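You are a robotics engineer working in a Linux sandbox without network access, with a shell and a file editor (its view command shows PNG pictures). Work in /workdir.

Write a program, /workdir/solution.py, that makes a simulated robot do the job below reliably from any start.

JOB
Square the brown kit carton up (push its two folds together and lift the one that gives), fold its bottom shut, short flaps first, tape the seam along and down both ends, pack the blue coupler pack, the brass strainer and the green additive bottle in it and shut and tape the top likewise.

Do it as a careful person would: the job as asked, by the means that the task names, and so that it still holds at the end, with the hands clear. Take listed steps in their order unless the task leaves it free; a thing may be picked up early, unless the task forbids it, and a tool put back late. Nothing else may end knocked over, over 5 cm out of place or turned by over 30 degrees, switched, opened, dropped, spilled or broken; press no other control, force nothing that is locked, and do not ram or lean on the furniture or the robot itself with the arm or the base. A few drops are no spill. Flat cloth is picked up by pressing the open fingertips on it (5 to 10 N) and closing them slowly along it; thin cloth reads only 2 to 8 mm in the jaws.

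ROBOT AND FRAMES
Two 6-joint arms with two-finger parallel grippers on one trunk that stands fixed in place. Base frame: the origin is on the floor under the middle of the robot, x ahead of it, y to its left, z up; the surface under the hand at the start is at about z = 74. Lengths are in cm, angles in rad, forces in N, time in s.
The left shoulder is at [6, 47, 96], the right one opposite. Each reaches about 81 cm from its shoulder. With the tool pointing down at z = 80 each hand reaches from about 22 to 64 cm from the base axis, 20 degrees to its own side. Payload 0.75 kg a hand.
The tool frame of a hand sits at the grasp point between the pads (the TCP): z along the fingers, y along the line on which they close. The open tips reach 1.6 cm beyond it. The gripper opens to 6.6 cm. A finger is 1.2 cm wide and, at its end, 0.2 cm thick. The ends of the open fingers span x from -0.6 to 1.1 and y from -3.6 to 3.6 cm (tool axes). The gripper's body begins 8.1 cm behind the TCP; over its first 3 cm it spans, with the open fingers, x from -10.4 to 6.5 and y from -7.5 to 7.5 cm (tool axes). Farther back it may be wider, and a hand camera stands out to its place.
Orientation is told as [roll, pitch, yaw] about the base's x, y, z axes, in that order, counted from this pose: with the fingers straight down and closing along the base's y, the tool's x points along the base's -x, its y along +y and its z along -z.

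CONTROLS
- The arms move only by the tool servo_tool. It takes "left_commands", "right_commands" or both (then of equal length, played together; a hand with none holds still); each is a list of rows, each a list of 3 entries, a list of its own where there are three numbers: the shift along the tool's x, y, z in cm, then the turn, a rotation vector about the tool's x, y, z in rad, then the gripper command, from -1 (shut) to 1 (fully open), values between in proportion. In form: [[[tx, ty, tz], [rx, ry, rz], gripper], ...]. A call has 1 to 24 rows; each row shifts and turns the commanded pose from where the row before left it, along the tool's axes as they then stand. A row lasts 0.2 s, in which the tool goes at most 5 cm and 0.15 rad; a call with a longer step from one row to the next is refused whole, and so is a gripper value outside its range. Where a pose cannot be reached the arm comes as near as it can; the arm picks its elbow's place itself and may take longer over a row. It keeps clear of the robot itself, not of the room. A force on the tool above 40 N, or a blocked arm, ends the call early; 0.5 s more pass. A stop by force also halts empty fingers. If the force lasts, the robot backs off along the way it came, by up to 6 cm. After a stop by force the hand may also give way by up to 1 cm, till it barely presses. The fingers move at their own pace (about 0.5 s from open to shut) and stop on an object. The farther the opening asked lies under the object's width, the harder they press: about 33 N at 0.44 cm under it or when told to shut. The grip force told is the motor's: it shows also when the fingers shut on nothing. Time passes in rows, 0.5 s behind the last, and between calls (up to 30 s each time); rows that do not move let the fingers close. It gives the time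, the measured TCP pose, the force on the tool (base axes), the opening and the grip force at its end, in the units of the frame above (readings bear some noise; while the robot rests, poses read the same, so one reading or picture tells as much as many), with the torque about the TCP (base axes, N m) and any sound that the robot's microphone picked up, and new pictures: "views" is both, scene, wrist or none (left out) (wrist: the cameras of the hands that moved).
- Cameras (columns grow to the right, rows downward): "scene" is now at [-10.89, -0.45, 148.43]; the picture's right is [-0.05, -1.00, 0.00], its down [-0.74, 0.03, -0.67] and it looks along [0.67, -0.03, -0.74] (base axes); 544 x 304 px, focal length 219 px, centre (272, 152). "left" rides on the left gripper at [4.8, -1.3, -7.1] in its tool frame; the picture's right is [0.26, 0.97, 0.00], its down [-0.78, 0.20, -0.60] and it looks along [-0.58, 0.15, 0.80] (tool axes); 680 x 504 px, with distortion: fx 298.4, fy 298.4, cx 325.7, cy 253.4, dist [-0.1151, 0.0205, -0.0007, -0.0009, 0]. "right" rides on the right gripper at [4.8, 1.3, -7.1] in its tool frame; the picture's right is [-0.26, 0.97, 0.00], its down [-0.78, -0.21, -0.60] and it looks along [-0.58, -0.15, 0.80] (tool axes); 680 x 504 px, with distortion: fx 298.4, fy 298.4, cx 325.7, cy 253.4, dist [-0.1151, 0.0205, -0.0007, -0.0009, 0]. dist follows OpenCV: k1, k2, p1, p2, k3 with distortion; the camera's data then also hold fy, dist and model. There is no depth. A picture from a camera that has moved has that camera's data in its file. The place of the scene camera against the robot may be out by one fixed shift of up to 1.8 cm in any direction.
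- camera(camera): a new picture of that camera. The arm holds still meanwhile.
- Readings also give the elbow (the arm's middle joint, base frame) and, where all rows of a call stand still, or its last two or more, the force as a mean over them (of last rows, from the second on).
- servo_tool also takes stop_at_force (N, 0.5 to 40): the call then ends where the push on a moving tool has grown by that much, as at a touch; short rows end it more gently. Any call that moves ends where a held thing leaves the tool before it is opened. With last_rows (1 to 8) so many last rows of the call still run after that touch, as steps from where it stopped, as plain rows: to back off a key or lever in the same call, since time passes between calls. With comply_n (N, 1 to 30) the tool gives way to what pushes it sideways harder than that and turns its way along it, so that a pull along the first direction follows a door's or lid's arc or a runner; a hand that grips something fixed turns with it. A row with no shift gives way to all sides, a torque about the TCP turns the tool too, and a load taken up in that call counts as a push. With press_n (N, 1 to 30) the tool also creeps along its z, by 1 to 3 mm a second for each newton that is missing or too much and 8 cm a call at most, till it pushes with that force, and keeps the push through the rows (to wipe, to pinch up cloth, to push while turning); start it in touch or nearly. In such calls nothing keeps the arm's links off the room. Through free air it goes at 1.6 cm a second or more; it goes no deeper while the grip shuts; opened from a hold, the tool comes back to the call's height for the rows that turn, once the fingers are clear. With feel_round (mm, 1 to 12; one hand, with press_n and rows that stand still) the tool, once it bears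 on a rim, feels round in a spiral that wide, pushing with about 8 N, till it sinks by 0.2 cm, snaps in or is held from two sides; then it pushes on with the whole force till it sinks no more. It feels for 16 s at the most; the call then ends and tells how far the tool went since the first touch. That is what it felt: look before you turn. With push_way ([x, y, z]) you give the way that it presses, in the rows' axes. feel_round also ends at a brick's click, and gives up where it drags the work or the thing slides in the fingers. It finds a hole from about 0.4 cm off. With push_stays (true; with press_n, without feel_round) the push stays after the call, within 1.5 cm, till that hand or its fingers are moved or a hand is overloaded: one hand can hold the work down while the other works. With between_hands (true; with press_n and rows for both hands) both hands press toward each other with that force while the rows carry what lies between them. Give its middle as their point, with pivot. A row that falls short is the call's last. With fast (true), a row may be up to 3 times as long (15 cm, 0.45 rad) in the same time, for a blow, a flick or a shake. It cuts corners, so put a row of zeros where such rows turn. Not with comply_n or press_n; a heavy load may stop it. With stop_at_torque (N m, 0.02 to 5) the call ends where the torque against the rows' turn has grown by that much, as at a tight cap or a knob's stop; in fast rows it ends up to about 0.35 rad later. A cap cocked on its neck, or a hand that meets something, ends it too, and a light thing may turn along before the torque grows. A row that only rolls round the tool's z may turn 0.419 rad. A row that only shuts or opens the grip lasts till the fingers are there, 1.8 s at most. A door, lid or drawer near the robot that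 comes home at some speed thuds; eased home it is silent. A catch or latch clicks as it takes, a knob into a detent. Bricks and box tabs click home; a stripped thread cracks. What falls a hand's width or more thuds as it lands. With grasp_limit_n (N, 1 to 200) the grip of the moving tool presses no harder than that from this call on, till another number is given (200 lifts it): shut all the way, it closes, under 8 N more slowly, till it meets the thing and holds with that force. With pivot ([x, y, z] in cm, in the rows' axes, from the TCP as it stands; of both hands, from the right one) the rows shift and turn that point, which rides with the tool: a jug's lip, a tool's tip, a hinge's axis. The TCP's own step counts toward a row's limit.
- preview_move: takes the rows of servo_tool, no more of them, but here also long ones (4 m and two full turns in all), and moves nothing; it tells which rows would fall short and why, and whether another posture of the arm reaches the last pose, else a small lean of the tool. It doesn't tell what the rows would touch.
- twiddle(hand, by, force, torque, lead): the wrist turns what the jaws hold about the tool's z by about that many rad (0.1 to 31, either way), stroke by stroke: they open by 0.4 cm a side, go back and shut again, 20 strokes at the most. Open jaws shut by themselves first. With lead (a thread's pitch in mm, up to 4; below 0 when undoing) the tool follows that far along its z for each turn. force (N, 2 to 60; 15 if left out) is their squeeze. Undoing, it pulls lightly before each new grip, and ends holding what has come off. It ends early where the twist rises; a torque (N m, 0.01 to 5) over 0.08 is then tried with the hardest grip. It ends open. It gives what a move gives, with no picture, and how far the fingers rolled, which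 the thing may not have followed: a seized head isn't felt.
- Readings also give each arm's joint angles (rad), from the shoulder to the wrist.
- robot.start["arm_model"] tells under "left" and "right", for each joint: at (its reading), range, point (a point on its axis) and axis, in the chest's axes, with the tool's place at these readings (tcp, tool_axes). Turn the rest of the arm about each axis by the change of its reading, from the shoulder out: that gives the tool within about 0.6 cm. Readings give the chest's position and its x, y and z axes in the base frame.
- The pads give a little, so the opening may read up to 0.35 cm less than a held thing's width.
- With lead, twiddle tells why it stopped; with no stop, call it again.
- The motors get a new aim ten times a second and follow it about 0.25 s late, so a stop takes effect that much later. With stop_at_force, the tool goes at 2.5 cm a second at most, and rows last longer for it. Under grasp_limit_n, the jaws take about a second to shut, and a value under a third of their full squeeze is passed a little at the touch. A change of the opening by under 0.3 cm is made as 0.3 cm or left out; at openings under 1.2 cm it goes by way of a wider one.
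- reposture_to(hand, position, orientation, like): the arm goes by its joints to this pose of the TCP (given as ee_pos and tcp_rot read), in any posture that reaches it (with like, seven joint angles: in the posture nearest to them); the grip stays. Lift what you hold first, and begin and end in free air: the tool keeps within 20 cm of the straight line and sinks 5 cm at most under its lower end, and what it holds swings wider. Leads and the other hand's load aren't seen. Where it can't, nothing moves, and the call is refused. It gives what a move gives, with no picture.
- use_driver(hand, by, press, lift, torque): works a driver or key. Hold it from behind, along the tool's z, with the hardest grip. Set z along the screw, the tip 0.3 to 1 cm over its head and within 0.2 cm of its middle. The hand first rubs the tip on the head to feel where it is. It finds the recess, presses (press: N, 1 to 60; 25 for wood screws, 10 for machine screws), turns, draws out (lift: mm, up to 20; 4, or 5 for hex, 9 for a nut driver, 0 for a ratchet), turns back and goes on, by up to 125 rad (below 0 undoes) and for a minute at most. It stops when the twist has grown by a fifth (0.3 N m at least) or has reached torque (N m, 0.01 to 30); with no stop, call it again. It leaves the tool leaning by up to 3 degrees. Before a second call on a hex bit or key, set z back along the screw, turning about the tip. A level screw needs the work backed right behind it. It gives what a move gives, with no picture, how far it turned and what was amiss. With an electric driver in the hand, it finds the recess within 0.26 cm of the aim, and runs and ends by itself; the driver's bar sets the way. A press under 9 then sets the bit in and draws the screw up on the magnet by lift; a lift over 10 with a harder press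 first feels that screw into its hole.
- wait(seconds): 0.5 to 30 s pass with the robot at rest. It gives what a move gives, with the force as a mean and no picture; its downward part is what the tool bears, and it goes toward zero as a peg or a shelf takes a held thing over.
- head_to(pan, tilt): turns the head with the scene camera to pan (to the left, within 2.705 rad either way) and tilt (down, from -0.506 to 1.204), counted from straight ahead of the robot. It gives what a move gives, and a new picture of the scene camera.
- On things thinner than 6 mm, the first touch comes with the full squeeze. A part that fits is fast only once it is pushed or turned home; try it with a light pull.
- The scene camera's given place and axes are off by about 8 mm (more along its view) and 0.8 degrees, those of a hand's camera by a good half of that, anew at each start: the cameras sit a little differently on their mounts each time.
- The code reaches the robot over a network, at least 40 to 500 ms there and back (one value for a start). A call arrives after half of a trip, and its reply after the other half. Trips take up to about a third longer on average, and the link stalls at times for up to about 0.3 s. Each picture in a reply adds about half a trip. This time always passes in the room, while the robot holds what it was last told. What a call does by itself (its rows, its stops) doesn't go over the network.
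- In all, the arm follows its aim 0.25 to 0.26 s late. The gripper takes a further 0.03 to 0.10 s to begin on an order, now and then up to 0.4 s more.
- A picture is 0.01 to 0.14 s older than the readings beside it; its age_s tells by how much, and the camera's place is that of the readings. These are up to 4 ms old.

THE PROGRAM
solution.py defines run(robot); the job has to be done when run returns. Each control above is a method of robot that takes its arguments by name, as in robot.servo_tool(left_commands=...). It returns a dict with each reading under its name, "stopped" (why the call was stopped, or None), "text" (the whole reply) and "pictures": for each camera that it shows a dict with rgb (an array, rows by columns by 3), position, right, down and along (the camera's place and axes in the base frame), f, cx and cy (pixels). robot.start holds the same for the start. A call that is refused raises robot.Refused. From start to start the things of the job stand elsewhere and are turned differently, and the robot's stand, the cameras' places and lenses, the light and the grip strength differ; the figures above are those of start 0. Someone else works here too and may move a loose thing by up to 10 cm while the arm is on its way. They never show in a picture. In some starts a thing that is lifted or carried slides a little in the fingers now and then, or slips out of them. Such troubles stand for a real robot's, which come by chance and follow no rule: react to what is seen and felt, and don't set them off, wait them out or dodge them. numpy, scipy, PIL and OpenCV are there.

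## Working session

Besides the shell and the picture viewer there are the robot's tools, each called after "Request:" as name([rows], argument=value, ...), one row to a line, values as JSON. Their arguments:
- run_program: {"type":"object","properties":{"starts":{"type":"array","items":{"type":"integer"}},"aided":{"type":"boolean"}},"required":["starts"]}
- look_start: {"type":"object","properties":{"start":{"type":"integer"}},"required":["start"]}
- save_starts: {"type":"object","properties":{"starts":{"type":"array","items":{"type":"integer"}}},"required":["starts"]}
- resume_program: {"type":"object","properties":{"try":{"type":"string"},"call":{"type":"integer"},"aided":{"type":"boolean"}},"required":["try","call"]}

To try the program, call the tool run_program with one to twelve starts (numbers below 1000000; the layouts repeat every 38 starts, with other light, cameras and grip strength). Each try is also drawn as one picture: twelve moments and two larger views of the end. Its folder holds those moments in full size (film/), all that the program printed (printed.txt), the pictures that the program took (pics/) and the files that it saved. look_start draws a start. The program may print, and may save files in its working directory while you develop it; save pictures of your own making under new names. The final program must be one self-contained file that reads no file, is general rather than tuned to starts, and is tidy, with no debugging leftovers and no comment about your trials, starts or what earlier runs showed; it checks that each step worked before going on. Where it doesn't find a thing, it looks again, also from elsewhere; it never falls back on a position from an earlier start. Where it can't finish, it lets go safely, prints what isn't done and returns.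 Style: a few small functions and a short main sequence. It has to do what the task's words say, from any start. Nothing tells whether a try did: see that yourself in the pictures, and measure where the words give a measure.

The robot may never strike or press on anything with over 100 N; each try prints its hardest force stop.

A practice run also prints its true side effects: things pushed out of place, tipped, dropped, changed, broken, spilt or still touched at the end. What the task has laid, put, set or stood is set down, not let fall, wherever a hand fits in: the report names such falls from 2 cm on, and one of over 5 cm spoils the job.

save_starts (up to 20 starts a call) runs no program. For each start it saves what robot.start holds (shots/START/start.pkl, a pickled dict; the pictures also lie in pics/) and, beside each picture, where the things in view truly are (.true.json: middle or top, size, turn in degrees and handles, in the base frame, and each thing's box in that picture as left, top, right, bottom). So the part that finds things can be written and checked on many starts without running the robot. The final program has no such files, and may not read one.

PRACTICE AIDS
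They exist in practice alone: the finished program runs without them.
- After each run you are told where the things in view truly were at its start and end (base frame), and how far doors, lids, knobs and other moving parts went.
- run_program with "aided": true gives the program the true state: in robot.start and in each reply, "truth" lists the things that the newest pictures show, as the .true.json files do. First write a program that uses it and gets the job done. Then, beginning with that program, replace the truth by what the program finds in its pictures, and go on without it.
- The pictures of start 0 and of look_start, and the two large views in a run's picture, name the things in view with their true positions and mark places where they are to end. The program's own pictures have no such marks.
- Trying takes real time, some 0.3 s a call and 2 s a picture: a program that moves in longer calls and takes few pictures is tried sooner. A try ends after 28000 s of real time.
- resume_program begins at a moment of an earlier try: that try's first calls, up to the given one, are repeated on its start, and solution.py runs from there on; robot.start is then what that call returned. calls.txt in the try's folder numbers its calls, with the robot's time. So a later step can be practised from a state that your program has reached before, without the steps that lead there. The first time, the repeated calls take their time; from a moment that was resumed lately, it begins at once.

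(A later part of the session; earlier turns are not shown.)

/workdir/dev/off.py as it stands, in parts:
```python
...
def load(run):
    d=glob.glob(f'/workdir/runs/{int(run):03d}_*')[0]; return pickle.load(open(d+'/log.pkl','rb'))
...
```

Request:
resume_program(try="008_start19", call=11, aided=true)

```text
start 19: the program ran to its end; ended at 74 s after 32 calls; force stops 1, the hardest at 40 N; side effects: none; picture: runs/011_start19/film.png
truly, at the start (base frame, cm): brown kit carton middle [40.0, -7.5, 74.2], turned -90.0 degrees; blue coupler pack middle [53.9, 27.3, 75.7], turned -37.0 degrees; brown kit carton inside top [35.0, -7.5, 81.8], turned -90.0 degrees; brass strainer middle [57.4, 8.2, 75.2], turned 121.0 degrees; green additive bottle middle [30.4, 18.5, 77.9], turned 127.0 degrees; brown kit carton left bottom flap middle [31.0, -4.0, 74.8], turned to 0.0 degrees (shut 90.0, open 0.0); brown kit carton front bottom flap middle [30.6, -7.5, 74.2], turned to 0.0 degrees (shut 90.0, open 0.0); brown kit carton back bottom flap middle [30.6, -22.5, 75.1], turned to 0.0 degrees (shut 90.0, open 0.0); brown kit carton left wall middle [40.0, -4.0, 74.8], turned to 2.0 degrees (shut 90.0, open 0.0); brown kit carton back wall middle [40.0, -22.5, 75.1], turned to 178.0 degrees (shut 90.0, open 0.0); brown kit carton left top flap middle [49.0, -4.0, 74.8], turned to 0.0 degrees (shut 90.0, open 0.0); brown kit carton front top flap middle [49.4, -7.5, 74.2], turned to 0.0 degrees (shut 90.0, open 0.0); brown kit carton back top flap middle [49.4, -22.5, 75.1], turned to 0.0 degrees (shut 90.0, open 0.0)
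truly, at the end (base frame, cm): brown kit carton middle [40.4, -6.3, 74.2], turned -91.0 degrees; blue coupler pack middle [53.9, 27.3, 75.7], turned -37.0 degrees; brown kit carton inside top [35.5, -6.2, 81.8], turned -91.0 degrees; brass strainer middle [57.4, 8.2, 75.2], turned 121.0 degrees; green additive bottle middle [30.4, 18.5, 77.9], turned 127.0 degrees; brown kit carton left wall middle [40.5, -2.8, 74.8], turned to 2.0 degrees (shut 90.0, open 0.0); brown kit carton right wall middle [40.0, -24.8, 74.4], turned to 2.0 degrees (shut 90.0, open 0.0); brown kit carton left top flap middle [49.5, -3.0, 74.8], turned to 0.0 degrees (shut 90.0, open 0.0); brown kit carton right top flap middle [49.0, -25.0, 74.4], turned to -0.0 degrees (shut 90.0, open 0.0); brown kit carton back wall middle [40.0, -21.3, 75.1], turned to 178.0 degrees (shut 90.0, open 0.0); brown kit carton left bottom flap middle [31.5, -2.6, 74.8], turned to 0.0 degrees (shut 90.0, open 0.0); brown kit carton right bottom flap middle [31.0, -24.6, 74.4], turned to -0.0 degrees (shut 90.0, open 0.0); red tape gun middle [41.4, -48.8, 76.9], turned 5.0 degrees; brown kit carton front top flap middle [49.8, -6.5, 74.2], turned to 0.0 degrees (shut 90.0, open 0.0); brown kit carton back top flap middle [49.4, -21.5, 75.1], turned to 0.0 degrees (shut 90.0, open 0.0); brown kit carton front bottom flap middle [31.0, -6.1, 74.2], turned to 0.0 degrees (shut 90.0, open 0.0)
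truly, parts that move: brown kit carton left bottom flap turns from 90 (shut) to 0 (open) degrees: 0 at the start, 0 to 0 on the way, 0 at the end; brown kit carton front bottom flap turns from 90 (shut) to 0 (open) degrees: 0 at the start, 0 to 0 on the way, 0 at the end; brown kit carton back bottom flap turns from 90 (shut) to 0 (open) degrees: 0 at the start, 0 to 0 on the way, 0 at the end; brown kit carton left wall turns from 90 (shut) to 0 (open) degrees: 2 at the start, 2 to 2 on the way, 2 at the end; brown kit carton back wall turns from 90 (shut) to 0 (open) degrees: 178 at the start, 178 to 178 on the way, 178 at the end; brown kit carton left top flap turns from 90 (shut) to 0 (open) degrees: 0 at the start, 0 to 0 on the way, 0 at the end; brown kit carton front top flap turns from 90 (shut) to 0 (open) degrees: 0 at the start, 0 to 0 on the way, 0 at the end; brown kit carton back top flap turns from 90 (shut) to 0 (open) degrees: 0 at the start, 0 to 0 on the way, 0 at the end
VARIANT 8 0.3 20 0.7
16 2.0 0 [-10.76   0.3    0.62] [25.88  0.37  0.73] [-8. -4.  4.] [ 4. -2.  2.]
18 2.0 0 [-10.7    0.36   0.58] [25.88  0.2   0.69] [-16.  -7.   8.] [12.  0. -2.]
20 2.0 0 [-10.68   0.46   0.54] [25.88 -0.18  0.54] [-25.  -5.  18.] [21.  2. -2.]
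  STOPPED 22 stopped in row 3 (left hand): the force on the tool passed its limit at 40 N (the readings are from after the stop); the commanded pose is now the measured one
22 2.0 0 [-10.71   0.42   0.54] [25.93  0.19  0.67] [-3. -2.  3.] [-1.  0.  0.]
VARIANT 0 0.25 0 0.3
26 2.0 0 [-10.03   0.6    1.9 ] [25.56  0.29  0.57] [-6. -5.  0.] [ 2. -2.  0.]
VARIANT 15 0.5 20 0.85
30 2.0 0 [-10.12   0.47   1.84] [25.59  0.3   0.94] [-4. -3.  0.] [ 2. -0. -1.]
VARIANT 8 0.3 20 1.0
36 2.0 0 [-10.08   0.45   1.67] [25.64  0.03  1.27] [-5. -3.  1.] [0. 0. 2.]
VARIANT 25 0.75 20 0.7
42 2.0 0 [-9.94  0.39  1.99] [25.54  0.27  0.82] [-3. -3.  2.] [ 1. -2.  0.]
```

```bash
cd /workdir; ls; cat mk; cat dev/BASE; wc -l dev/*.py
```

```text
__pycache__
dev
mk
pics
runs
shots
solution.py
start0
tmp
#!/usr/bin/env python3
import sys,glob,pickle,base64,py_compile,os
os.chdir('/workdir'); a=sys.argv[1:]; res='RESUME=None\n'
if a and a[0]=='-r':
    d=glob.glob('runs/%03d_*'%int(a[1]))[0]; n=int(a[2]); a=a[3:]
    e=[e for e in pickle.load(open(d+'/log.pkl','rb')) if e.get('n')==n][0]
    res='RESUME=%r\n'%base64.b64encode(pickle.dumps((n,e['rig']))); print('resume',d,n)
base=open('dev/BASE').read().split()
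open('solution.py','w').write(''.join(open(f'dev/{f}.py').read() for f in base+a)+res+open('dev/dbg.py').read())
py_compile.compile('solution.py',doraise=True)
kin vis mot cal
   69 dev/cal.py
   37 dev/dbg.py
   39 dev/e1.py
   19 dev/e2.py
   24 dev/e3.py
  102 dev/kin.py
   16 dev/mont.py
  137 dev/mot.py
   32 dev/off.py
   16 dev/see.py
  172 dev/vis.py
  663 total
```

```bash
cd /workdir; cat dev/kin.py dev/vis.py
```

```text
import itertools
import numpy as np
from numpy.linalg import inv
from scipy.ndimage import map_coordinates
import cv2
from scipy.spatial.transform import Rotation

TABLE = 74.0
SIDE = {'left': 1.0, 'right': -1.0}
X, Y, Z = np.eye(3)
DOWN = np.diag([-1.0, 1.0, -1.0])
UPPER, BEND, FORE, HAND = 30.585, 0.196, 30.0, 19.97
LOW = np.array([-3.05, -1.81, 0.035, -3.05, -1.83, -3.05])
HIGH = np.array([3.05, 1.22, 3.10, 3.05, 2.19, 3.05])


def turn(axis, angle):
    """Rotation matrix about a unit axis."""
    return cv2.Rodrigues(np.asarray(axis, float) * float(angle))[0]


def rotvec(R):
    return Rotation.from_matrix(R).as_rotvec()


def unit(v):
    return np.asarray(v, float) / np.linalg.norm(v)


def wrap(a, period=2 * np.pi):
    return (a + period / 2) % period - period / 2


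def frame(p, R=np.eye(3)):
    T = np.eye(4)
    T[:3, :3], T[:3, 3] = R, p
    return T


def chain(hand, q):
    """The joints' points and axes, and the tool frame, at the joint angles q."""
    s = -SIDE[hand]
    shoulder = np.array([6.0, -47.0 * s, 96.0])
    A = turn(Z, s * q[0])
    B = A @ turn(Y, q[1] + q[2])
    C = B @ turn(Z, s * q[3]) @ turn(Y, q[4])
    elbow = shoulder + A @ turn(Y, q[1] + BEND)[:, 2] * UPPER
    wrist = elbow + B[:, 2] * FORE
    return (np.array([shoulder, shoulder, elbow, wrist, wrist, wrist]),
            np.array([s * Z, A[:, 1], A[:, 1], s * B[:, 2], C[:, 1], s * C[:, 2]]),
            frame(wrist + C[:, 2] * HAND, C @ turn(Z, s * q[5])))


def forward(hand, q):
    return chain(hand, q)[2]


def torques(hand, q, loads):
    """Joint torques (N m) of forces (base axes) that act at points of the tool frame."""
    points, axes, T = chain(hand, q)
    return sum((np.cross(T[:3] @ np.r_[at, 1] - points, force) * axes).sum(1) for at, force in loads) / 100


def own_weight(hand, q):
    points, axes, _ = chain(hand, q)
    elbow, wrist = (points[2:4] - points[0]) @ np.cross(axes[1], Z)
    links = [0, 0.0916 * elbow + 0.0368 * wrist, 0.0368 * (wrist - elbow), 0, 0, 0]
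    return torques(hand, q, [([-1.5, 0, -11], -7.84 * Z)]) + links


def postures(hand, T):
    """The two elbow-up joint vectors that give the tool frame T; none if it is too far."""
    s = -SIDE[hand]
    w = T[:3, 3] - HAND * T[:3, 2] - [6.0, -47.0 * s, 96.0]
    d = np.linalg.norm(w)
    if not 12 < d < UPPER + FORE - 0.1:
        return []
    yaw = np.arctan2(w[1], w[0])
    upper = np.arccos(w[2] / d) - np.arccos((UPPER ** 2 + d * d - FORE ** 2) / (2 * UPPER * d))
    fore = np.arccos(w[2] / d) + np.arccos((FORE ** 2 + d * d - UPPER ** 2) / (2 * FORE * d))
    M = (turn(Z, yaw) @ turn(Y, fore)).T @ T[:3, :3]
    a, b = np.arctan2(M[1, 2], M[0, 2]), np.arccos(np.clip(M[2, 2], -1, 1))
    c = np.arctan2(M[2, 1], -M[2, 0])
    arm = [s * yaw, upper - BEND, fore - upper + BEND]
    return [np.array(arm + [s * a, b, s * c]),
            np.array(arm + [wrap(s * a + np.pi), -b, wrap(s * c + np.pi)])]


def inverse(hand, T, near):
    options = postures(hand, T)
    return min(options, key=lambda q: np.abs(q - near).sum()) if options else None


def tool(p, along, closing):
    """Tool frame at p with the fingers along one direction, closing nearest to another."""
    z = unit(along)
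    y = unit(np.asarray(closing, float) - z * np.dot(closing, z))
    return frame(p, np.column_stack([np.cross(y, z), y, z]))


def blend(A, B, t):
    return frame(A[:3, 3] + t * (B[:3, 3] - A[:3, 3]), A[:3, :3] @ turn(rotvec(A[:3, :3].T @ B[:3, :3]), t))


# ---------------------------------------------------------------- pictures

def carry(T, points):
    return np.asarray(points, float) @ T[:3, :3].T + T[:3, 3]


def nudge(x):
    """Frame from a shift and a rotation vector."""
    return frame(x[:3], turn(x[3:6], 1))


def joint_error(hand, q, cal):
    """True less read joint angles: fixed offsets, and a shoulder that bends under the arm."""
    return cal[6:12] + cal[12] * own_weight(hand, q) * np.eye(6)[1]


def true_pose(hand, q, cal):
    return forward(hand, q + joint_error(hand, q, cal))


class View:
    """One picture, its lens, and the colour maps that the searches run on."""

    def __init__(self, name, picture, q):
        self.name, self.q, self.rgb = name, q, picture['rgb']
        self.stated = frame(picture['position'], np.array([picture[k] for k in ('right', 'down', 'along')]).T)
        self.pose = self.stated
        self.mount = None if q is None else inv(forward(name, q)) @ self.stated
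        self.focal = np.array([picture['f'], picture.get('fy', picture['f'])])
        self.centre = np.array([picture['cx'], picture['cy']]) - 0.5
        self.dist = np.array(picture.get('dist', np.zeros(5)), float)
        smooth = cv2.GaussianBlur(self.rgb.astype(np.float32), (0, 0), 0.8)
        flat = smooth[::4, ::4].reshape(-1, 3)
        white = np.median(flat[flat.min(1) >= np.percentile(flat.min(1), 92)], axis=0)
        if np.ptp(white) > 0.25 * white.max():
            white = np.full(3, white.max())
        self.colour = smooth / white
        r, g, b = self.colour.transpose(2, 0, 1)
        self.bright = self.colour.max(2)
        self.brown = (r - b) / (r + b + 0.15)

    def correct(self, cal):
        """Take the camera's pose from a calibration."""
        c = cal[self.name]
        self.pose = self.stated @ nudge(c) if self.q is None else true_pose(self.name, self.q, c) @ self.mount @ nudge(c)
        return self

    def pixels(self, points):
        d = (np.asarray(points, float) - self.pose[:3, 3]) @ self.pose[:3, :3]
        xy = d[..., :2] / np.maximum(d[..., 2:], 0.1)
        r = np.minimum((xy ** 2).sum(-1, keepdims=True), 4.0)
        k1, k2, p1, p2, _ = self.dist
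        skew = np.array([p2, p1])
        return (xy * (1 + k1 * r + k2 * r * r + 2 * (xy @ skew)[..., None]) + r * skew) * self.focal + self.centre

    def rays(self, pixels):
        xy = (np.asarray(pixels, float).reshape(-1, 1, 2) - self.centre) / self.focal
        xy = cv2.undistortPointsIter(xy, np.eye(3), self.dist, None, None, (cv2.TERM_CRITERIA_COUNT, 20, 0))[:, 0]
        return np.column_stack([xy, np.ones(len(xy))]) @ self.pose[:3, :3].T

    def on_level(self, pixels, z):
        rays = self.rays(pixels)
        return self.pose[:3, 3] + rays * ((z - self.pose[2, 3]) / np.minimum(rays[:, 2:], -1e-3))


def sample(image, pixels):
    return map_coordinates(image, [pixels[..., 1], pixels[..., 0]], order=1, cval=np.nan)


def first_hit(eye, points, frames, halves):
    """Share of the way from the eye to each point at which the first box is met."""
    back = inv(frames)
    start = (back[:, :3, :3] @ eye + back[:, :3, 3])[:, None]
    way = (points - eye) @ back[:, :3, :3].transpose(0, 2, 1) + 1e-9
    a, b = (-halves[:, None] - start) / way, (halves[:, None] - start) / way
    enter, leave = np.minimum(a, b).max(2), np.maximum(a, b).min(2)
    return np.where((enter < leave) & (enter > 0), enter, np.inf).min(0)


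def outline(view, frames, halves, step=1.0):
    """Points on the silhouette of a set of boxes: box index, place in the box, pixel, outward normal."""
    eye, found = view.pose[:3, 3], []
    for i, (T, h) in enumerate(zip(frames, halves)):
        c = carry(inv(T), eye)
        for a, s, t in itertools.product(range(3), (-1, 1), (-1, 1)):
            corner, along = np.roll([0, s, t], a), np.eye(3)[a]
            if h[a] > 0.6 and np.count_nonzero(corner * c > h) == 1:
                p = corner * h + np.linspace(0.4 - h[a], h[a] - 0.4, int(2 * h[a] / step) + 1)[:, None] * along
                out = unit(np.cross(along, p[0] - c))
                out = T[:3, :3] @ out * np.sign(out @ corner)
                found.append((np.full(len(p), i), p, carry(T, p), np.tile(out, (len(p), 1))))
    index, local, world, out = (np.concatenate(v) for v in zip(*found))
    out *= np.linalg.norm(world - eye, axis=1, keepdims=True) / view.focal[0]
    free = (world - eye) @ view.pose[:3, 2] > 2
    for gap in (0.3, 2.0, 5.0):
        free &= np.isinf(first_hit(eye, world + gap * out, frames, halves))
    pixel = view.pixels(world[free])
    tangent = view.pixels(world[free] + 0.01 * np.cross(out[free], world[free] - eye)) - pixel
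    normal = tangent[:, ::-1] * [-1, 1] / np.linalg.norm(tangent, axis=1, keepdims=True)
    return index[free], local[free], pixel, normal


def brown_edges(view, pixel, normal, reach):
    """Where brown ends along each normal, and which of these edges are clear."""
    steps = np.arange(-reach - 3, reach + 3.1)
    line = pixel[:, None] + steps[:, None] * normal[:, None]
    brown, bright = sample(view.brown, line), sample(view.bright, line)
    blue = sample(view.colour[..., 2], line)
    drop = np.nan_to_num(brown[:, :-4] - brown[:, 4:])
    clear = (drop > 0.055) & (brown[:, :-4] > 0.09) & (brown[:, 4:] < 0.11) & (bright[:, 4:] > 0.42)
    score = np.nan_to_num(blue[:, 3:-1] - blue[:, 1:-3])
    best = np.clip((score * clear * (1 - 0.5 * np.abs(steps[2:-2]) / (reach + 1))).argmax(1), 1, score.shape[1] - 2)
    rows = np.arange(len(pixel))
    a, b, c = (score[rows, best + k] for k in (-1, 0, 1))
    offset = steps[best + 2] + np.clip(0.5 * (a - c) / np.minimum(a - 2 * b + c, -1e-6), -0.5, 0.5)
    return pixel + offset[:, None] * normal, clear[rows, best] & (b > 0.03) & (b >= np.maximum(a, c))


def match(view, model, reach, edges=brown_edges):
    index, local, pixel, normal = outline(view, *model)
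    seen, good = edges(view, pixel, normal, reach)
    return index[good], local[good], seen[good], normal[good]


def misfit(view, frames, matches):
    index, local, seen, normal = matches
    world = np.einsum('nij,nj->ni', frames[index, :3, :3], local) + frames[index, :3, 3]
    return ((view.pixels(world) - seen) * normal).sum(1)


def settle(residual, x, prior, spread, noise, rounds=3):
    """Robust Gauss-Newton steps on pixel residuals, with a Gaussian prior."""
    x = np.array(x, float)
    for _ in range(rounds):
        r = residual(x)
        J = np.column_stack([(residual(x + d * 1e-3) - r) * 1e3 for d in np.diag(spread)])
        w = 0.15 / (noise ** 2 + r ** 2)
        x -= spread * np.linalg.solve(J.T @ (J * w[:, None]) + np.eye(len(x)), J.T @ (w * r) + (x - prior) / spread)
    return x


# ---------------------------------------------------------------- the carton's shape

LENGTH, WIDTH, DEPTH, BOARD, FLAP = 22.0, 15.0, 10.0, 0.36, 7.6
LYING = np.column_stack([X, -Z, Y])


def carton(T, angle=np.pi / 2, bottom=np.zeros(4), top=np.zeros(4)):
    """The twelve boards of the carton. Its frame has x along the seam and z from bottom to top;
    the walls are counted -x, -y, +x, +y, and a flap's angle grows as it is folded in."""
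    slant = WIDTH / 2 * np.array([np.cos(angle), -np.sin(angle), 0])
    corners = [s * LENGTH / 2 * X + t * slant for s, t in ((-1, -1), (-1, 1), (1, 1), (1, -1), (-1, -1))]
    frames, halves = [], []
    for i, (a, b) in enumerate(zip(corners, corners[1:])):
        half, height = np.linalg.norm(b - a) / 2, DEPTH / 2 + BOARD * (0.5 + i % 2)
        R = turn(Z, np.arctan2(b[1] - a[1], b[0] - a[0]))
        wall = T @ frame((a + b) / 2 - R[:, 1] * BOARD / 2, R)
        frames.append(wall)
        halves.append([half, BOARD / 2, height])
        for end, fold in ((-1, bottom[i]), (1, top[i])):
            frames.append(wall @ frame(end * height * Z, turn(X, -end * fold)) @ frame(end * FLAP / 2 * Z))
            halves.append([half - SLOT[i % 2], BOARD / 2, FLAP / 2])
    return np.array(frames), np.array(halves)

SLOT = (0.4, 0.2)


def lying(x, y, yaw, angle):
    """Frame of the carton on its long wall; x, y is the middle of that wall."""
    return frame([x, y, TABLE + BOARD], turn(Z, yaw)) @ frame(WIDTH / 2 * np.array([np.cos(angle), 0, np.sin(angle)]), LYING)
```

```bash
cd /workdir; cat dev/mot.py dev/cal.py dev/dbg.py dev/e3.py dev/off.py dev/see.py
```

```text
# ---------------------------------------------------------------- motion

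FRICTION = np.array([0.003, 0.017, 0.009, 0.003, 0.0055, 0.004])
SAG = np.array([0, 0.0033, 0.0018, 0.013, 0.011, 0])


class Stuck(Exception):
    """A step of the job can't be done."""


class Rig:
    """The robot, with its calibration and with moves to true poses in the base frame."""

    def __init__(self, robot):
        self.robot, self.reply = robot, robot.start
        self.cal = {'scene': np.zeros(6), 'left': np.zeros(13), 'right': np.zeros(13)}
        self.aim = {h: self.read_pose(h) for h in SIDE}
        self.goal = {h: self.joints(h) for h in SIDE}
        self.lead = {h: np.zeros(6) for h in SIDE}
        self.grip = {h: 1.0 for h in SIDE}

    def anchor(self):
        """Command the present poses outright, so that the commanded poses are known."""
        for hand in SIDE:
            self.aim[hand], self.goal[hand], self.lead[hand] = self.read_pose(hand), self.joints(hand), np.zeros(6)
            self.reply = self.robot.reposture_to(hand=hand, position=self.reply[hand + '_ee_pos'],
                                                 orientation=self.reply[hand + '_tcp_rot'], like=self.reply[hand + '_joint angles'])

    def read_pose(self, hand):
        return frame(self.reply[hand + '_ee_pos'], Rotation.from_euler('xyz', self.reply[hand + '_tcp_rot']).as_matrix() @ DOWN)

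    def joints(self, hand):
        return np.delete(self.reply[hand + '_joint angles'], 2)

    def pose(self, hand):
        return true_pose(hand, self.joints(hand), self.cal[hand])

    def target(self, hand):
        return true_pose(hand, self.goal[hand], self.cal[hand])

    def views(self):
        return [View(n, p, self.joints(n) if n in SIDE else None).correct(self.cal) for n, p in self.reply['pictures'].items()]

    def look(self, name):
        picture = self.robot.camera(camera=name)['pictures'][name]
        return View(name, picture, self.joints(name) if name in SIDE else None).correct(self.cal)

    def solve(self, hand, T, near):
        q = inverse(hand, T, near)
        if q is None:
            raise Stuck('the %s hand cannot reach %s' % (hand, T[:3, 3].round(1)))
        return np.clip(q - joint_error(hand, q, self.cal[hand]), LOW, HIGH)

    def track(self, hand, q, stop):
        """Joint vectors on the way to a stop: straight to a frame, or by the joints to a joint vector."""
        if stop.ndim == 1:
            return np.linspace(q, stop, 13)
        start, path = true_pose(hand, q, self.cal[hand]), [q]
        for t in np.linspace(0, 1, 13)[1:]:
            path.append(self.solve(hand, blend(start, stop, t), path[-1]))

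    def plan(self, stops, speed):
        """One joint vector a row for each hand; the hands pass their stops together."""
        paths = {h: [self.goal[h]] for h in stops}
        for k in range(max(map(len, stops.values()))):
            for h, s in stops.items():
                paths[h].extend(self.track(h, paths[h][-1], s[min(k, len(s) - 1)])[1:])
        cost = 1e-6
        for h, path in paths.items():
            T = np.array([forward(h, q) for q in path])
            D = inv(T[:-1]) @ T[1:]
            cost = np.maximum.reduce([cost + np.zeros(len(D)), np.linalg.norm(D[:, :3, 3], axis=1) / (0.2 * speed),
                                      np.linalg.norm(rotvec(D[:, :3, :3]), axis=1) / min(0.11, 0.012 * speed),
                                      np.abs(np.diff(path, axis=0)).max(1) / 0.15])
        clock = np.r_[0, np.cumsum(cost)]
        ticks = np.linspace(0, clock[-1], int(np.ceil(clock[-1])) + 1)[1:]
        return {h: np.column_stack([np.interp(ticks, clock, j) for j in np.transpose(p)]) for h, p in paths.items()}

    def rows(self, hand, path):
        """Servo rows along a joint path, led by what the joints' friction holds back."""
        rows = []
        for q in path:
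            step = q - self.goal[hand]
            most = np.minimum(10 * np.abs(step), 1.3 * FRICTION)
            self.lead[hand] = self.lead[hand] + np.clip(np.sign(step) * FRICTION - self.lead[hand], -most, most)
            D = inv(self.aim[hand]) @ forward(hand, np.clip(q + self.lead[hand] - SAG * own_weight(hand, q), LOW, HIGH))
            shift, spin = D[:3, 3], rotvec(D[:3, :3])
            shift, spin = shift / max(1, np.linalg.norm(shift) / 4.95), spin / max(1, np.linalg.norm(spin) / 0.149)
            self.goal[hand], self.aim[hand] = q, self.aim[hand] @ nudge(np.r_[shift, spin])
            rows.append([shift.tolist(), spin.tolist(), float(self.grip[hand])])
        return rows

    def move(self, left=None, right=None, speed=18.0, views='none', rest=0, **options):
        """Move one or both hands through their stops. False if the robot stopped on the way."""
        stops = {h: s if isinstance(s, list) else [s] for h, s in (('left', left), ('right', right)) if s is not None}
        paths = {h: np.vstack([p] + [p[-1]] * rest) for h, p in self.plan(stops, speed).items()}
        count = len(next(iter(paths.values())))
        for k in range(0, count, 24):
            commands = {h + '_commands': self.rows(h, p[k:k + 24]) for h, p in paths.items()}
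            self.reply = self.robot.servo_tool(views=views if k + 24 >= count else 'none', **commands, **options)
            if self.reply['stopped']:
                for h in stops:
                    self.aim[h], self.goal[h], self.lead[h] = self.read_pose(h), self.joints(h), np.zeros(6)
                return False
        return True

    def trim(self, *hands, within=0.15, views='none'):
        """Work off what friction and load have left of the last move."""
        for _ in range(3):
            off = [h for h in hands if np.linalg.norm((self.pose(h) - self.target(h))[:3, 3]) > within]
            if not off:
                break
            for h in off:
                error = self.goal[h] - self.joints(h)
                pull = np.where(error * self.lead[h] < 0, np.sign(error) * FRICTION * 0.8, self.lead[h] + error)
                self.lead[h] = np.where(np.abs(error) > 0.0015, pull, self.lead[h])
            self.move(rest=1, **{h: self.goal[h] for h in off})

    def relax(self, *hands):
        """Stop pressing: aim at where the hands are."""
        for h in hands:
            self.goal[h], self.lead[h] = self.joints(h), np.zeros(6)

    def jaws(self, views='none', **openings):
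        """Set the openings in cm and wait for the fingers."""
        self.grip.update({h: w / 3.3 - 1 for h, w in openings.items()})
        self.move(rest=3, views=views, **{h: self.goal[h] for h in openings})


def gaze(hand, eye, target, roll):
    """Tool frame that puts the hand's camera at eye, with the target seen just clear of the fingers."""
    camera = np.array([4.8, -1.3 * SIDE[hand], -7.1])
    line = tool(camera, [-0.2, 0.05 * SIDE[hand], 1], Y)
    return tool(eye, np.subtract(target, eye), Y) @ frame(0, turn(Z, roll)) @ inv(line)


# ---------------------------------------------------------------- calibration

FLAT = 0.035
ARM_SPREAD = np.r_[[0.4] * 3, [0.008] * 3, 0.02, 0.015, 0.015, 0.05, 0.03, 0.04, 0.001]
SURVEY = {'left': [((25, 13, 113), 0.7), ((49, 20, 105), 1.8), ((37, 38, 100), -0.7), ((49, 40, 113), -0.7), ((34, 18, 113), -1.4)],
          'right': [((49, -42, 104), -1.9), ((26, -21, 106), -0.5), ((25, -27, 105), 1.2), ((33, -50, 102), 2.1), ((51, -43, 104), 0.9)]}


def plan_view(view, image, z, cell=0.5):
    """A picture's map laid flat at a height, with the base x and y of its cells."""
    x, y = np.meshgrid(np.arange(10, 85, cell), np.arange(-85, 65, cell), indexing='ij')
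    return sample(image, view.pixels(np.dstack([x, y, np.full_like(x, z)]))), x, y


def find_flat(view):
    """Rough x, y and yaw of the flat carton, or None."""
    brown, x, y = plan_view(view, np.where(view.brown > 0.09, 1.0, -1.0) * (view.bright > 0.4), TABLE + 0.8)
    brown, best = np.nan_to_num(brown), (0.45, None)
    grid = np.dstack(np.meshgrid(*[np.arange(-28, 28.1, 0.5)] * 2, indexing='ij'))
    for yaw in np.radians(np.arange(-150, -29, 2)):
        beyond = (np.abs(grid @ turn(Z, yaw)[:2, :2]) - [18.5, 13.1]).max(2)
        kernel = (beyond < 0) - 0.5 * ((beyond > 0) & (beyond < 2))
        score = cv2.filter2D(brown, -1, kernel / np.abs(kernel).sum(), borderType=cv2.BORDER_CONSTANT)
        k = score.argmax()
        if score.flat[k] > best[0]:
            best = score.flat[k], np.array([x.flat[k] - 7.5 * np.cos(yaw), y.flat[k] - 7.5 * np.sin(yaw), yaw])
    return best[1]


def adjust(views, place):
    """Fit joint offsets, camera mounts and the flat carton's place to its outline in all views."""
    def unpack(x):
        return {'scene': x[3:9], 'left': x[9:22], 'right': x[22:35]}, carton(lying(*x[:3], FLAT), FLAT)

    def residual(x):
        cal, (frames, _) = unpack(x)
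        return np.concatenate([misfit(v.correct(cal), frames, m) for v, m in zip(views, matches)])

    x = prior = np.r_[place, np.zeros(32)]
    spread = np.r_[3, 3, 0.1, [1.5] * 3, [0.015] * 3, ARM_SPREAD, ARM_SPREAD]
    for reach in (60, 45, 30, 18, 10, 6, 4):
        cal, model = unpack(x)
        matches = [match(v.correct(cal), model, reach if v.name in SIDE else reach // 4 + 2) for v in views]
        x = settle(residual, x, prior, spread, reach / 7, rounds=2)
    return unpack(x)[0], x[:3], np.count_nonzero(np.abs(residual(x)) < 1.5) / len(views)


def calibrate(rig):
    """Look at the flat carton from several postures to learn the arms' true poses; gives its place."""
    rig.anchor()
    rig.reply = rig.robot.head_to(pan=-0.1, tilt=0.88)
    place = find_flat(rig.views()[0])
    for _ in range(3):
        middle = [42, -15, TABLE] if place is None else lying(*place, FLAT)[:3, 3]
        middle, views = np.clip(middle, [31, -34, 0], [54, -2, 99]), []
        for k in range(5):
            rig.move(views='wrist', rest=1, speed=22, **{h: postures(h, gaze(h, SURVEY[h][k][0], middle, SURVEY[h][k][1]))[0] for h in SIDE})
            views += rig.views()
        views.append(rig.look('scene'))
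        before, place = place, find_flat(views[-1])
        if before is not None and place is not None and np.abs(place - before).max() < 1.2:
            cal, fitted, support = adjust(views, place)
            print('support', support)
            if support > 45:
                rig.cal = cal
                return fitted
    raise Stuck('the flat carton was not found')
import pickle
np.set_printoptions(suppress=True,linewidth=200,precision=2)
class Spy:
    def __init__(s,robot):
        s.r=robot; s.start=robot.start; s.Refused=robot.Refused; s.log=[dict(name='start',r=robot.start)]; s.truth={}; s.rig=None; s.n=0
        s.note(robot.start)
    def note(s,r):
        for t in r.get('truth',[]): s.truth[t['name'].replace('brown kit carton ','')]=dict(t,n=s.n)
    def __getattr__(s,name):
        def f(**kw):
            r=getattr(s.r,name)(**kw); s.n+=1; s.note(r)
            import copy
            st=None if s.rig is None else copy.deepcopy({k:v for k,v in vars(s.rig).items() if k not in('robot','reply')})
            s.log.append(dict(name=name,kw=kw,r=r,rig=st,n=s.n))
            if r.get('stopped'): print('  STOPPED',s.n,r['stopped'])
            for k,v in r.items():
                if not any(w in k for w in ['ee_pos','tcp_rot','force','torque','grip_width','joint','elbow','chest','head','truth','pictures','text','stopped','taken','stops so far']) and k!='t': print('  MSG',s.n,k,v)
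            return r
        return f
    def save(s): pickle.dump(s.log,open('log.pkl','wb'))
    def state(s,tag=''):
        o=[]
        for k,t in s.truth.items():
            if t['n']!=s.n: continue
            if 'now' in t and (abs(t['now'])<1 or k=='back wall'): continue
            if 'now' in t: o.append(''.join(w[:2] if i==0 else w[0] for i,w in enumerate(k.split()[:2]))+'=%d'%t['now'])
            elif k=='brown kit carton' or (k=='red tape gun' and t['tilt']+abs(t['yaw']-5)>0): o.append('%s%s y%d t%d'%(k[-3:],t['centre'],t['yaw'],t['tilt']))
        r=s.rig.reply
        print(s.n,tag,' '.join(sorted(o)),*['|%s %s e%s F%s w%.2f'%(h[0],s.rig.pose(h)[:3,3].round(1),(s.rig.pose(h)-s.rig.target(h))[:3,3].round(1),np.round(r[h+'_wrist_force']),r[h+'_grip_width']) for h in SIDE])
def run(robot):
    spy=Spy(robot); rig=Rig(spy); spy.rig=rig
    if RESUME:
        import base64; spy.n,st=pickle.loads(base64.b64decode(RESUME)); vars(rig).update(st); spy.note(robot.start)
    try: main(rig,spy)
    except Exception:
        import traceback; print(traceback.format_exc()[-1500:])
    finally: spy.save()
def corner(F,p,lean,side):
    a=np.radians(lean)
    return F@tool(p,[side*np.sin(a),0,-np.cos(a)],side*Y)@frame([0.3,0,-1.6])
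def main(rig,spy):
    rig.grip.update(left=.4,right=.4)
    def FF():
        t=spy.truth['brown kit carton']; return frame([t['centre'][0]+.5,t['centre'][1],TABLE],turn(Z,np.radians(t['yaw'])))
    at=lambda h:carry(inv(F)@rig.pose(h),[-.3,0,1.6])
    for ll,lz,rl,rz in [(8,.3,20,.7),(0,.25,0,.3),(15,.5,20,.85),(8,.3,20,1.0),(25,.75,20,.7)]:
        F=FF(); want={'left':np.array([-11.6,0,lz]),'right':np.array([26.6,0,rz])}; lean={'left':ll,'right':rl}
        off={h:np.zeros(3) for h in SIDE}
        T=lambda h,d=0:corner(F,want[h]+off[h]+d*Z,lean[h],SIDE[h])
        rig.move(speed=8,**{h:[T(h,2),T(h)] for h in SIDE}); rig.trim('left','right',within=.12)
        print('VARIANT',ll,lz,rl,rz)
        for k in range(9):
            for h in SIDE:
                off[h][1:]+=np.clip((want[h]-at(h))[1:]*[1,.5],-.5,.5); off[h][0]+=SIDE[h]*(1.0 if k==0 else .4)
            ok=rig.move(speed=3,rest=2,**{h:T(h) for h in SIDE})
            f=[F[:3,:3].T@rig.reply[h+'_wrist_force'] for h in SIDE]; a=spy.truth['left wall']['now']
            if k%2==0 or not ok or a>2.3: print(spy.n,a,spy.truth['brown kit carton']['tilt'],at('left'),at('right'),*np.round(f))
            if a>4: return
            if not ok or abs(f[1][0])>30 or at('right')[0]-at('left')[0]<36: break
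        rig.relax('left','right')
        rig.move(speed=5,**{h:frame(-SIDE[h]*1.5*F[:3,0])@rig.pose(h) for h in SIDE})
# offline helpers
import os; os.environ["OPENBLAS_NUM_THREADS"]="1"
import pickle,json,sys,time,glob
for _f in open('/workdir/dev/BASE').read().split(): exec(open(f'/workdir/dev/{_f}.py').read())
np.set_printoptions(suppress=True,linewidth=200,precision=2)
def load(run):
    d=glob.glob(f'/workdir/runs/{int(run):03d}_*')[0]; return pickle.load(open(d+'/log.pkl','rb'))
def qq(r,h): return np.delete(np.array(r[h+'_joint angles']),2)
def allviews(L):
    out=[]; last=None
    for i,e in enumerate(L):
        r=e['r']
        if 'left_joint angles' in r: last=r
        for n,p in r.get('pictures',{}).items():
            v=View(n,p,qq(last,n) if n in SIDE else None); v.i=i; v.n=e.get('n',i); v.truth={t['name'].replace('brown kit carton ',''):t for t in r.get('truth',[])}; v.reply=last; out.append(v)
    return out
def dots(im,P,col,r=1):
    for p in P:
        if np.isfinite(p).all() and abs(p).max()<3000: cv2.circle(im,(int(round(p[0]*16)),int(round(p[1]*16))),r*16,col,-1,cv2.LINE_AA,4)
def wire(im,v,frames,halves,col=(0,255,255)):
    for T,h in zip(frames,halves):
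        for a,s,t in itertools.product(range(3),(-1,1),(-1,1)):
            p=np.roll([0,s,t],a)*h+np.linspace(-h[a],h[a],8)[:,None]*np.eye(3)[a]
            w=carry(T,p)
            if ((w-v.pose[:3,3])@v.pose[:3,2]>2).all(): cv2.polylines(im,[(v.pixels(w)*16).astype(np.int32)],False,col,1,cv2.LINE_AA,4)
def sheet(ims,cols,sc=1,out='/workdir/tmp/a.png'):
    H=max(i.shape[0] for i in ims);W=max(i.shape[1] for i in ims)
    ims=[np.pad(i,((0,H-i.shape[0]),(0,W-i.shape[1]),(0,0))) for i in ims]
    while len(ims)%cols: ims.append(ims[0]*0)
    cv2.imwrite(out,cv2.resize(np.vstack([np.hstack(ims[i:i+cols]) for i in range(0,len(ims),cols)]),None,fx=sc,fy=sc,interpolation=cv2.INTER_AREA))
def bgr(v): return v.rgb[:,:,::-1].copy()
grav=own_weight
# usage: see.py run cols scale call:cam ...   (cam l/r/s; call alone = all cams); scene cropped+enlarged
exec(open('/workdir/dev/off.py').read())
L=load(sys.argv[1]); ims=[]
for a in sys.argv[4:]:
    n,_,c=a.partition(':')
    for e in L:
        if n=='' or e.get('n')==int(n):
            for k,p in e['r'].get('pictures',{}).items():
                if c and k[0] not in c: continue
                im=p['rgb'][:,:,::-1].copy()
                if k=='scene':
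                    v=View(k,p,None); u=v.pixels([42,float(os.environ.get('CY',-12)),86]); w=p['f']*float(os.environ.get('W',1.1))
                    im=cv2.resize(cv2.getRectSubPix(im,(int(w),int(w*504/680)),tuple(u)),(680,504),interpolation=cv2.INTER_CUBIC)
                elif p['down'][2]>0: im=im[::-1,::-1].copy()
                cv2.putText(im,f"{e.get('n')}{k[0]}",(3,24),0,.9,(0,255,255),2); ims.append(im)
sheet(ims,int(sys.argv[2]),float(sys.argv[3]))
```

View /workdir/start0/pics/000_scene.png

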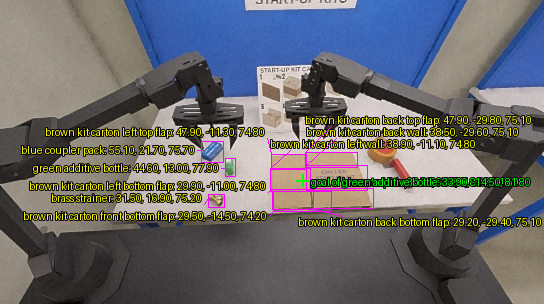

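```bash
cd /workdir; cat dev/e2.py; ls runs runs/011_start19; cat runs/011_start19/printed.txt | tail -60; python3 -c "
exec(open('dev/off.py').read())
L=load(8)
for t in L[0]['r']['truth']: print(t)
"
```

```text
def main(rig,spy):
    for h in SIDE:
        rig.reply=spy.reposture_to(hand=h,position=[34,SIDE[h]*22,102],orientation=[0,0,0]); print(rig.reply['text'][:60],rig.read_pose(h)[:3,3],rig.reply[h+'_tcp_rot'],rig.reply[h+'_wrist_force'])
        rig.aim[h]=frame([34,SIDE[h]*22,102],DOWN); rig.goal[h]=inverse(h,rig.aim[h],rig.joints(h))
    spy.head_to(pan=-0.1,tilt=0.9)
    print(spy.camera(camera='scene').keys())
    c=np.array(spy.truth['back wall']['centre'])+[0,7,0]
    rng=np.random.default_rng(0)
    for i in range(26):
        tg={}
        for h in SIDE:
            while 1:
                eye=np.array([rng.uniform(22,54),SIDE[h]*rng.uniform(16,36)-6,rng.uniform(97,122)])
                T=gaze(h,eye,c,rng.uniform(-3,3))
                qs=[q for q in postures(h,T) if (q>LOW+.1).all() and (q<HIGH-.1).all() and q[2]>.6 and abs(q[4])>.3 and q[4]>0]
                if qs and all(forward(h,q)[2,3]>88 and forward(h,q)[0,3]<58 and SIDE[h]*(forward(h,q)[1,3]+6)>7 for q in np.linspace(rig.goal[h],qs[0],8)): break
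            tg[h]=qs[0]
        rig.move(views='wrist',**tg)
        print(*[(1000*(rig.joints(h)-rig.goal[h])).astype(int) for h in SIDE],*[rig.pose(h)[:3,3]-rig.target(h)[:3,3] for h in SIDE])
runs:
002_start1
004_start10
005_start14
006_start19
007_start19
008_start19
009_start19
010_start19
011_start19

runs/011_start19:
calls.txt
film
film.png
log.pkl
printed.txt
solution.py
VARIANT 8 0.3 20 0.7
16 2.0 0 [-10.76   0.3    0.62] [25.88  0.37  0.73] [-8. -4.  4.] [ 4. -2.  2.]
18 2.0 0 [-10.7    0.36   0.58] [25.88  0.2   0.69] [-16.  -7.   8.] [12.  0. -2.]
20 2.0 0 [-10.68   0.46   0.54] [25.88 -0.18  0.54] [-25.  -5.  18.] [21.  2. -2.]
  STOPPED 22 stopped in row 3 (left hand): the force on the tool passed its limit at 40 N (the readings are from after the stop); the commanded pose is now the measured one
22 2.0 0 [-10.71   0.42   0.54] [25.93  0.19  0.67] [-3. -2.  3.] [-1.  0.  0.]
VARIANT 0 0.25 0 0.3
26 2.0 0 [-10.03   0.6    1.9 ] [25.56  0.29  0.57] [-6. -5.  0.] [ 2. -2.  0.]
VARIANT 15 0.5 20 0.85
30 2.0 0 [-10.12   0.47   1.84] [25.59  0.3   0.94] [-4. -3.  0.] [ 2. -0. -1.]
VARIANT 8 0.3 20 1.0
36 2.0 0 [-10.08   0.45   1.67] [25.64  0.03  1.27] [-5. -3.  1.] [0. 0. 2.]
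VARIANT 25 0.75 20 0.7
42 2.0 0 [-9.94  0.39  1.99] [25.54  0.27  0.82] [-3. -3.  2.] [ 1. -2.  0.]
{'name': 'brown kit carton', 'centre': [40.0, -7.5, 74.2], 'size': [22.0, 11.1, 0.4], 'yaw': -90.0, 'tilt': 0, 'foot_top_z': [74.0, 74.3]}
{'name': 'blue coupler pack', 'centre': [53.9, 27.3, 75.7], 'size': [9.0, 4.8, 3.4], 'yaw': -37.0, 'tilt': 0, 'foot_top_z': [74.0, 77.4]}
{'name': 'brown kit carton inside', 'top': [35.0, -7.5, 81.8], 'size': [20.8, 13.8], 'yaw': -90.0}
{'name': 'brass strainer', 'centre': [57.4, 8.2, 75.2], 'size': [5.2, 4.7, 2.4], 'yaw': 121.0, 'tilt': 0, 'foot_top_z': [74.0, 76.4]}
{'name': 'green additive bottle', 'centre': [30.4, 18.5, 77.9], 'size': [5.0, 3.2, 7.8], 'yaw': 127.0, 'tilt': 0, 'foot_top_z': [74.0, 81.8]}
{'name': 'brown kit carton left bottom flap', 'centre': [31.0, -4.0, 74.8], 'handles': [[28.0, -6.4, 74.9]], 'moves': 'turns', 'axis': [0.0, -1.0, 0.03], 'pivot': [34.8, -4.0, 74.8], 'now': 0.0, 'shut_open': [90.0, 0.0]}
{'name': 'brown kit carton front bottom flap', 'centre': [30.6, -7.5, 74.2], 'handles': [[27.6, -3.9, 74.2]], 'moves': 'turns', 'axis': [0.0, 1.0, 0.0], 'pivot': [34.4, -7.5, 74.2], 'now': 0.0, 'shut_open': [90.0, 0.0]}
{'name': 'brown kit carton back bottom flap', 'centre': [30.6, -22.5, 75.1], 'handles': [[27.6, -26.1, 75.1]], 'moves': 'turns', 'axis': [0.0, -1.0, 0.0], 'pivot': [34.4, -22.5, 75.1], 'now': 0.0, 'shut_open': [90.0, 0.0]}
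{'name': 'brown kit carton left wall', 'centre': [40.0, -4.0, 74.8], 'moves': 'turns', 'axis': [-1.0, 0.0, 0.0], 'pivot': [40.0, -11.5, 74.9], 'now': 2.0, 'shut_open': [90.0, 0.0]}
{'name': 'brown kit carton back wall', 'centre': [40.0, -22.5, 75.1], 'moves': 'turns', 'axis': [-1.0, 0.0, 0.0], 'pivot': [40.0, -33.5, 74.9], 'now': 178.0, 'shut_open': [90.0, 0.0]}
{'name': 'brown kit carton left top flap', 'centre': [49.0, -4.0, 74.8], 'handles': [[52.0, -4.0, 74.8]], 'moves': 'turns', 'axis': [0.0, 1.0, -0.03], 'pivot': [45.2, -4.0, 74.8], 'now': 0.0, 'shut_open': [90.0, 0.0]}
{'name': 'brown kit carton front top flap', 'centre': [49.4, -7.5, 74.2], 'handles': [[52.4, -7.5, 74.2]], 'moves': 'turns', 'axis': [0.0, -1.0, 0.0], 'pivot': [45.6, -7.5, 74.2], 'now': 0.0, 'shut_open': [90.0, 0.0]}
{'name': 'brown kit carton back top flap', 'centre': [49.4, -22.5, 75.1], 'handles': [[52.4, -22.5, 75.1]], 'moves': 'turns', 'axis': [0.0, 1.0, 0.0], 'pivot': [45.6, -22.5, 75.1], 'now': 0.0, 'shut_open': [90.0, 0.0]}
```

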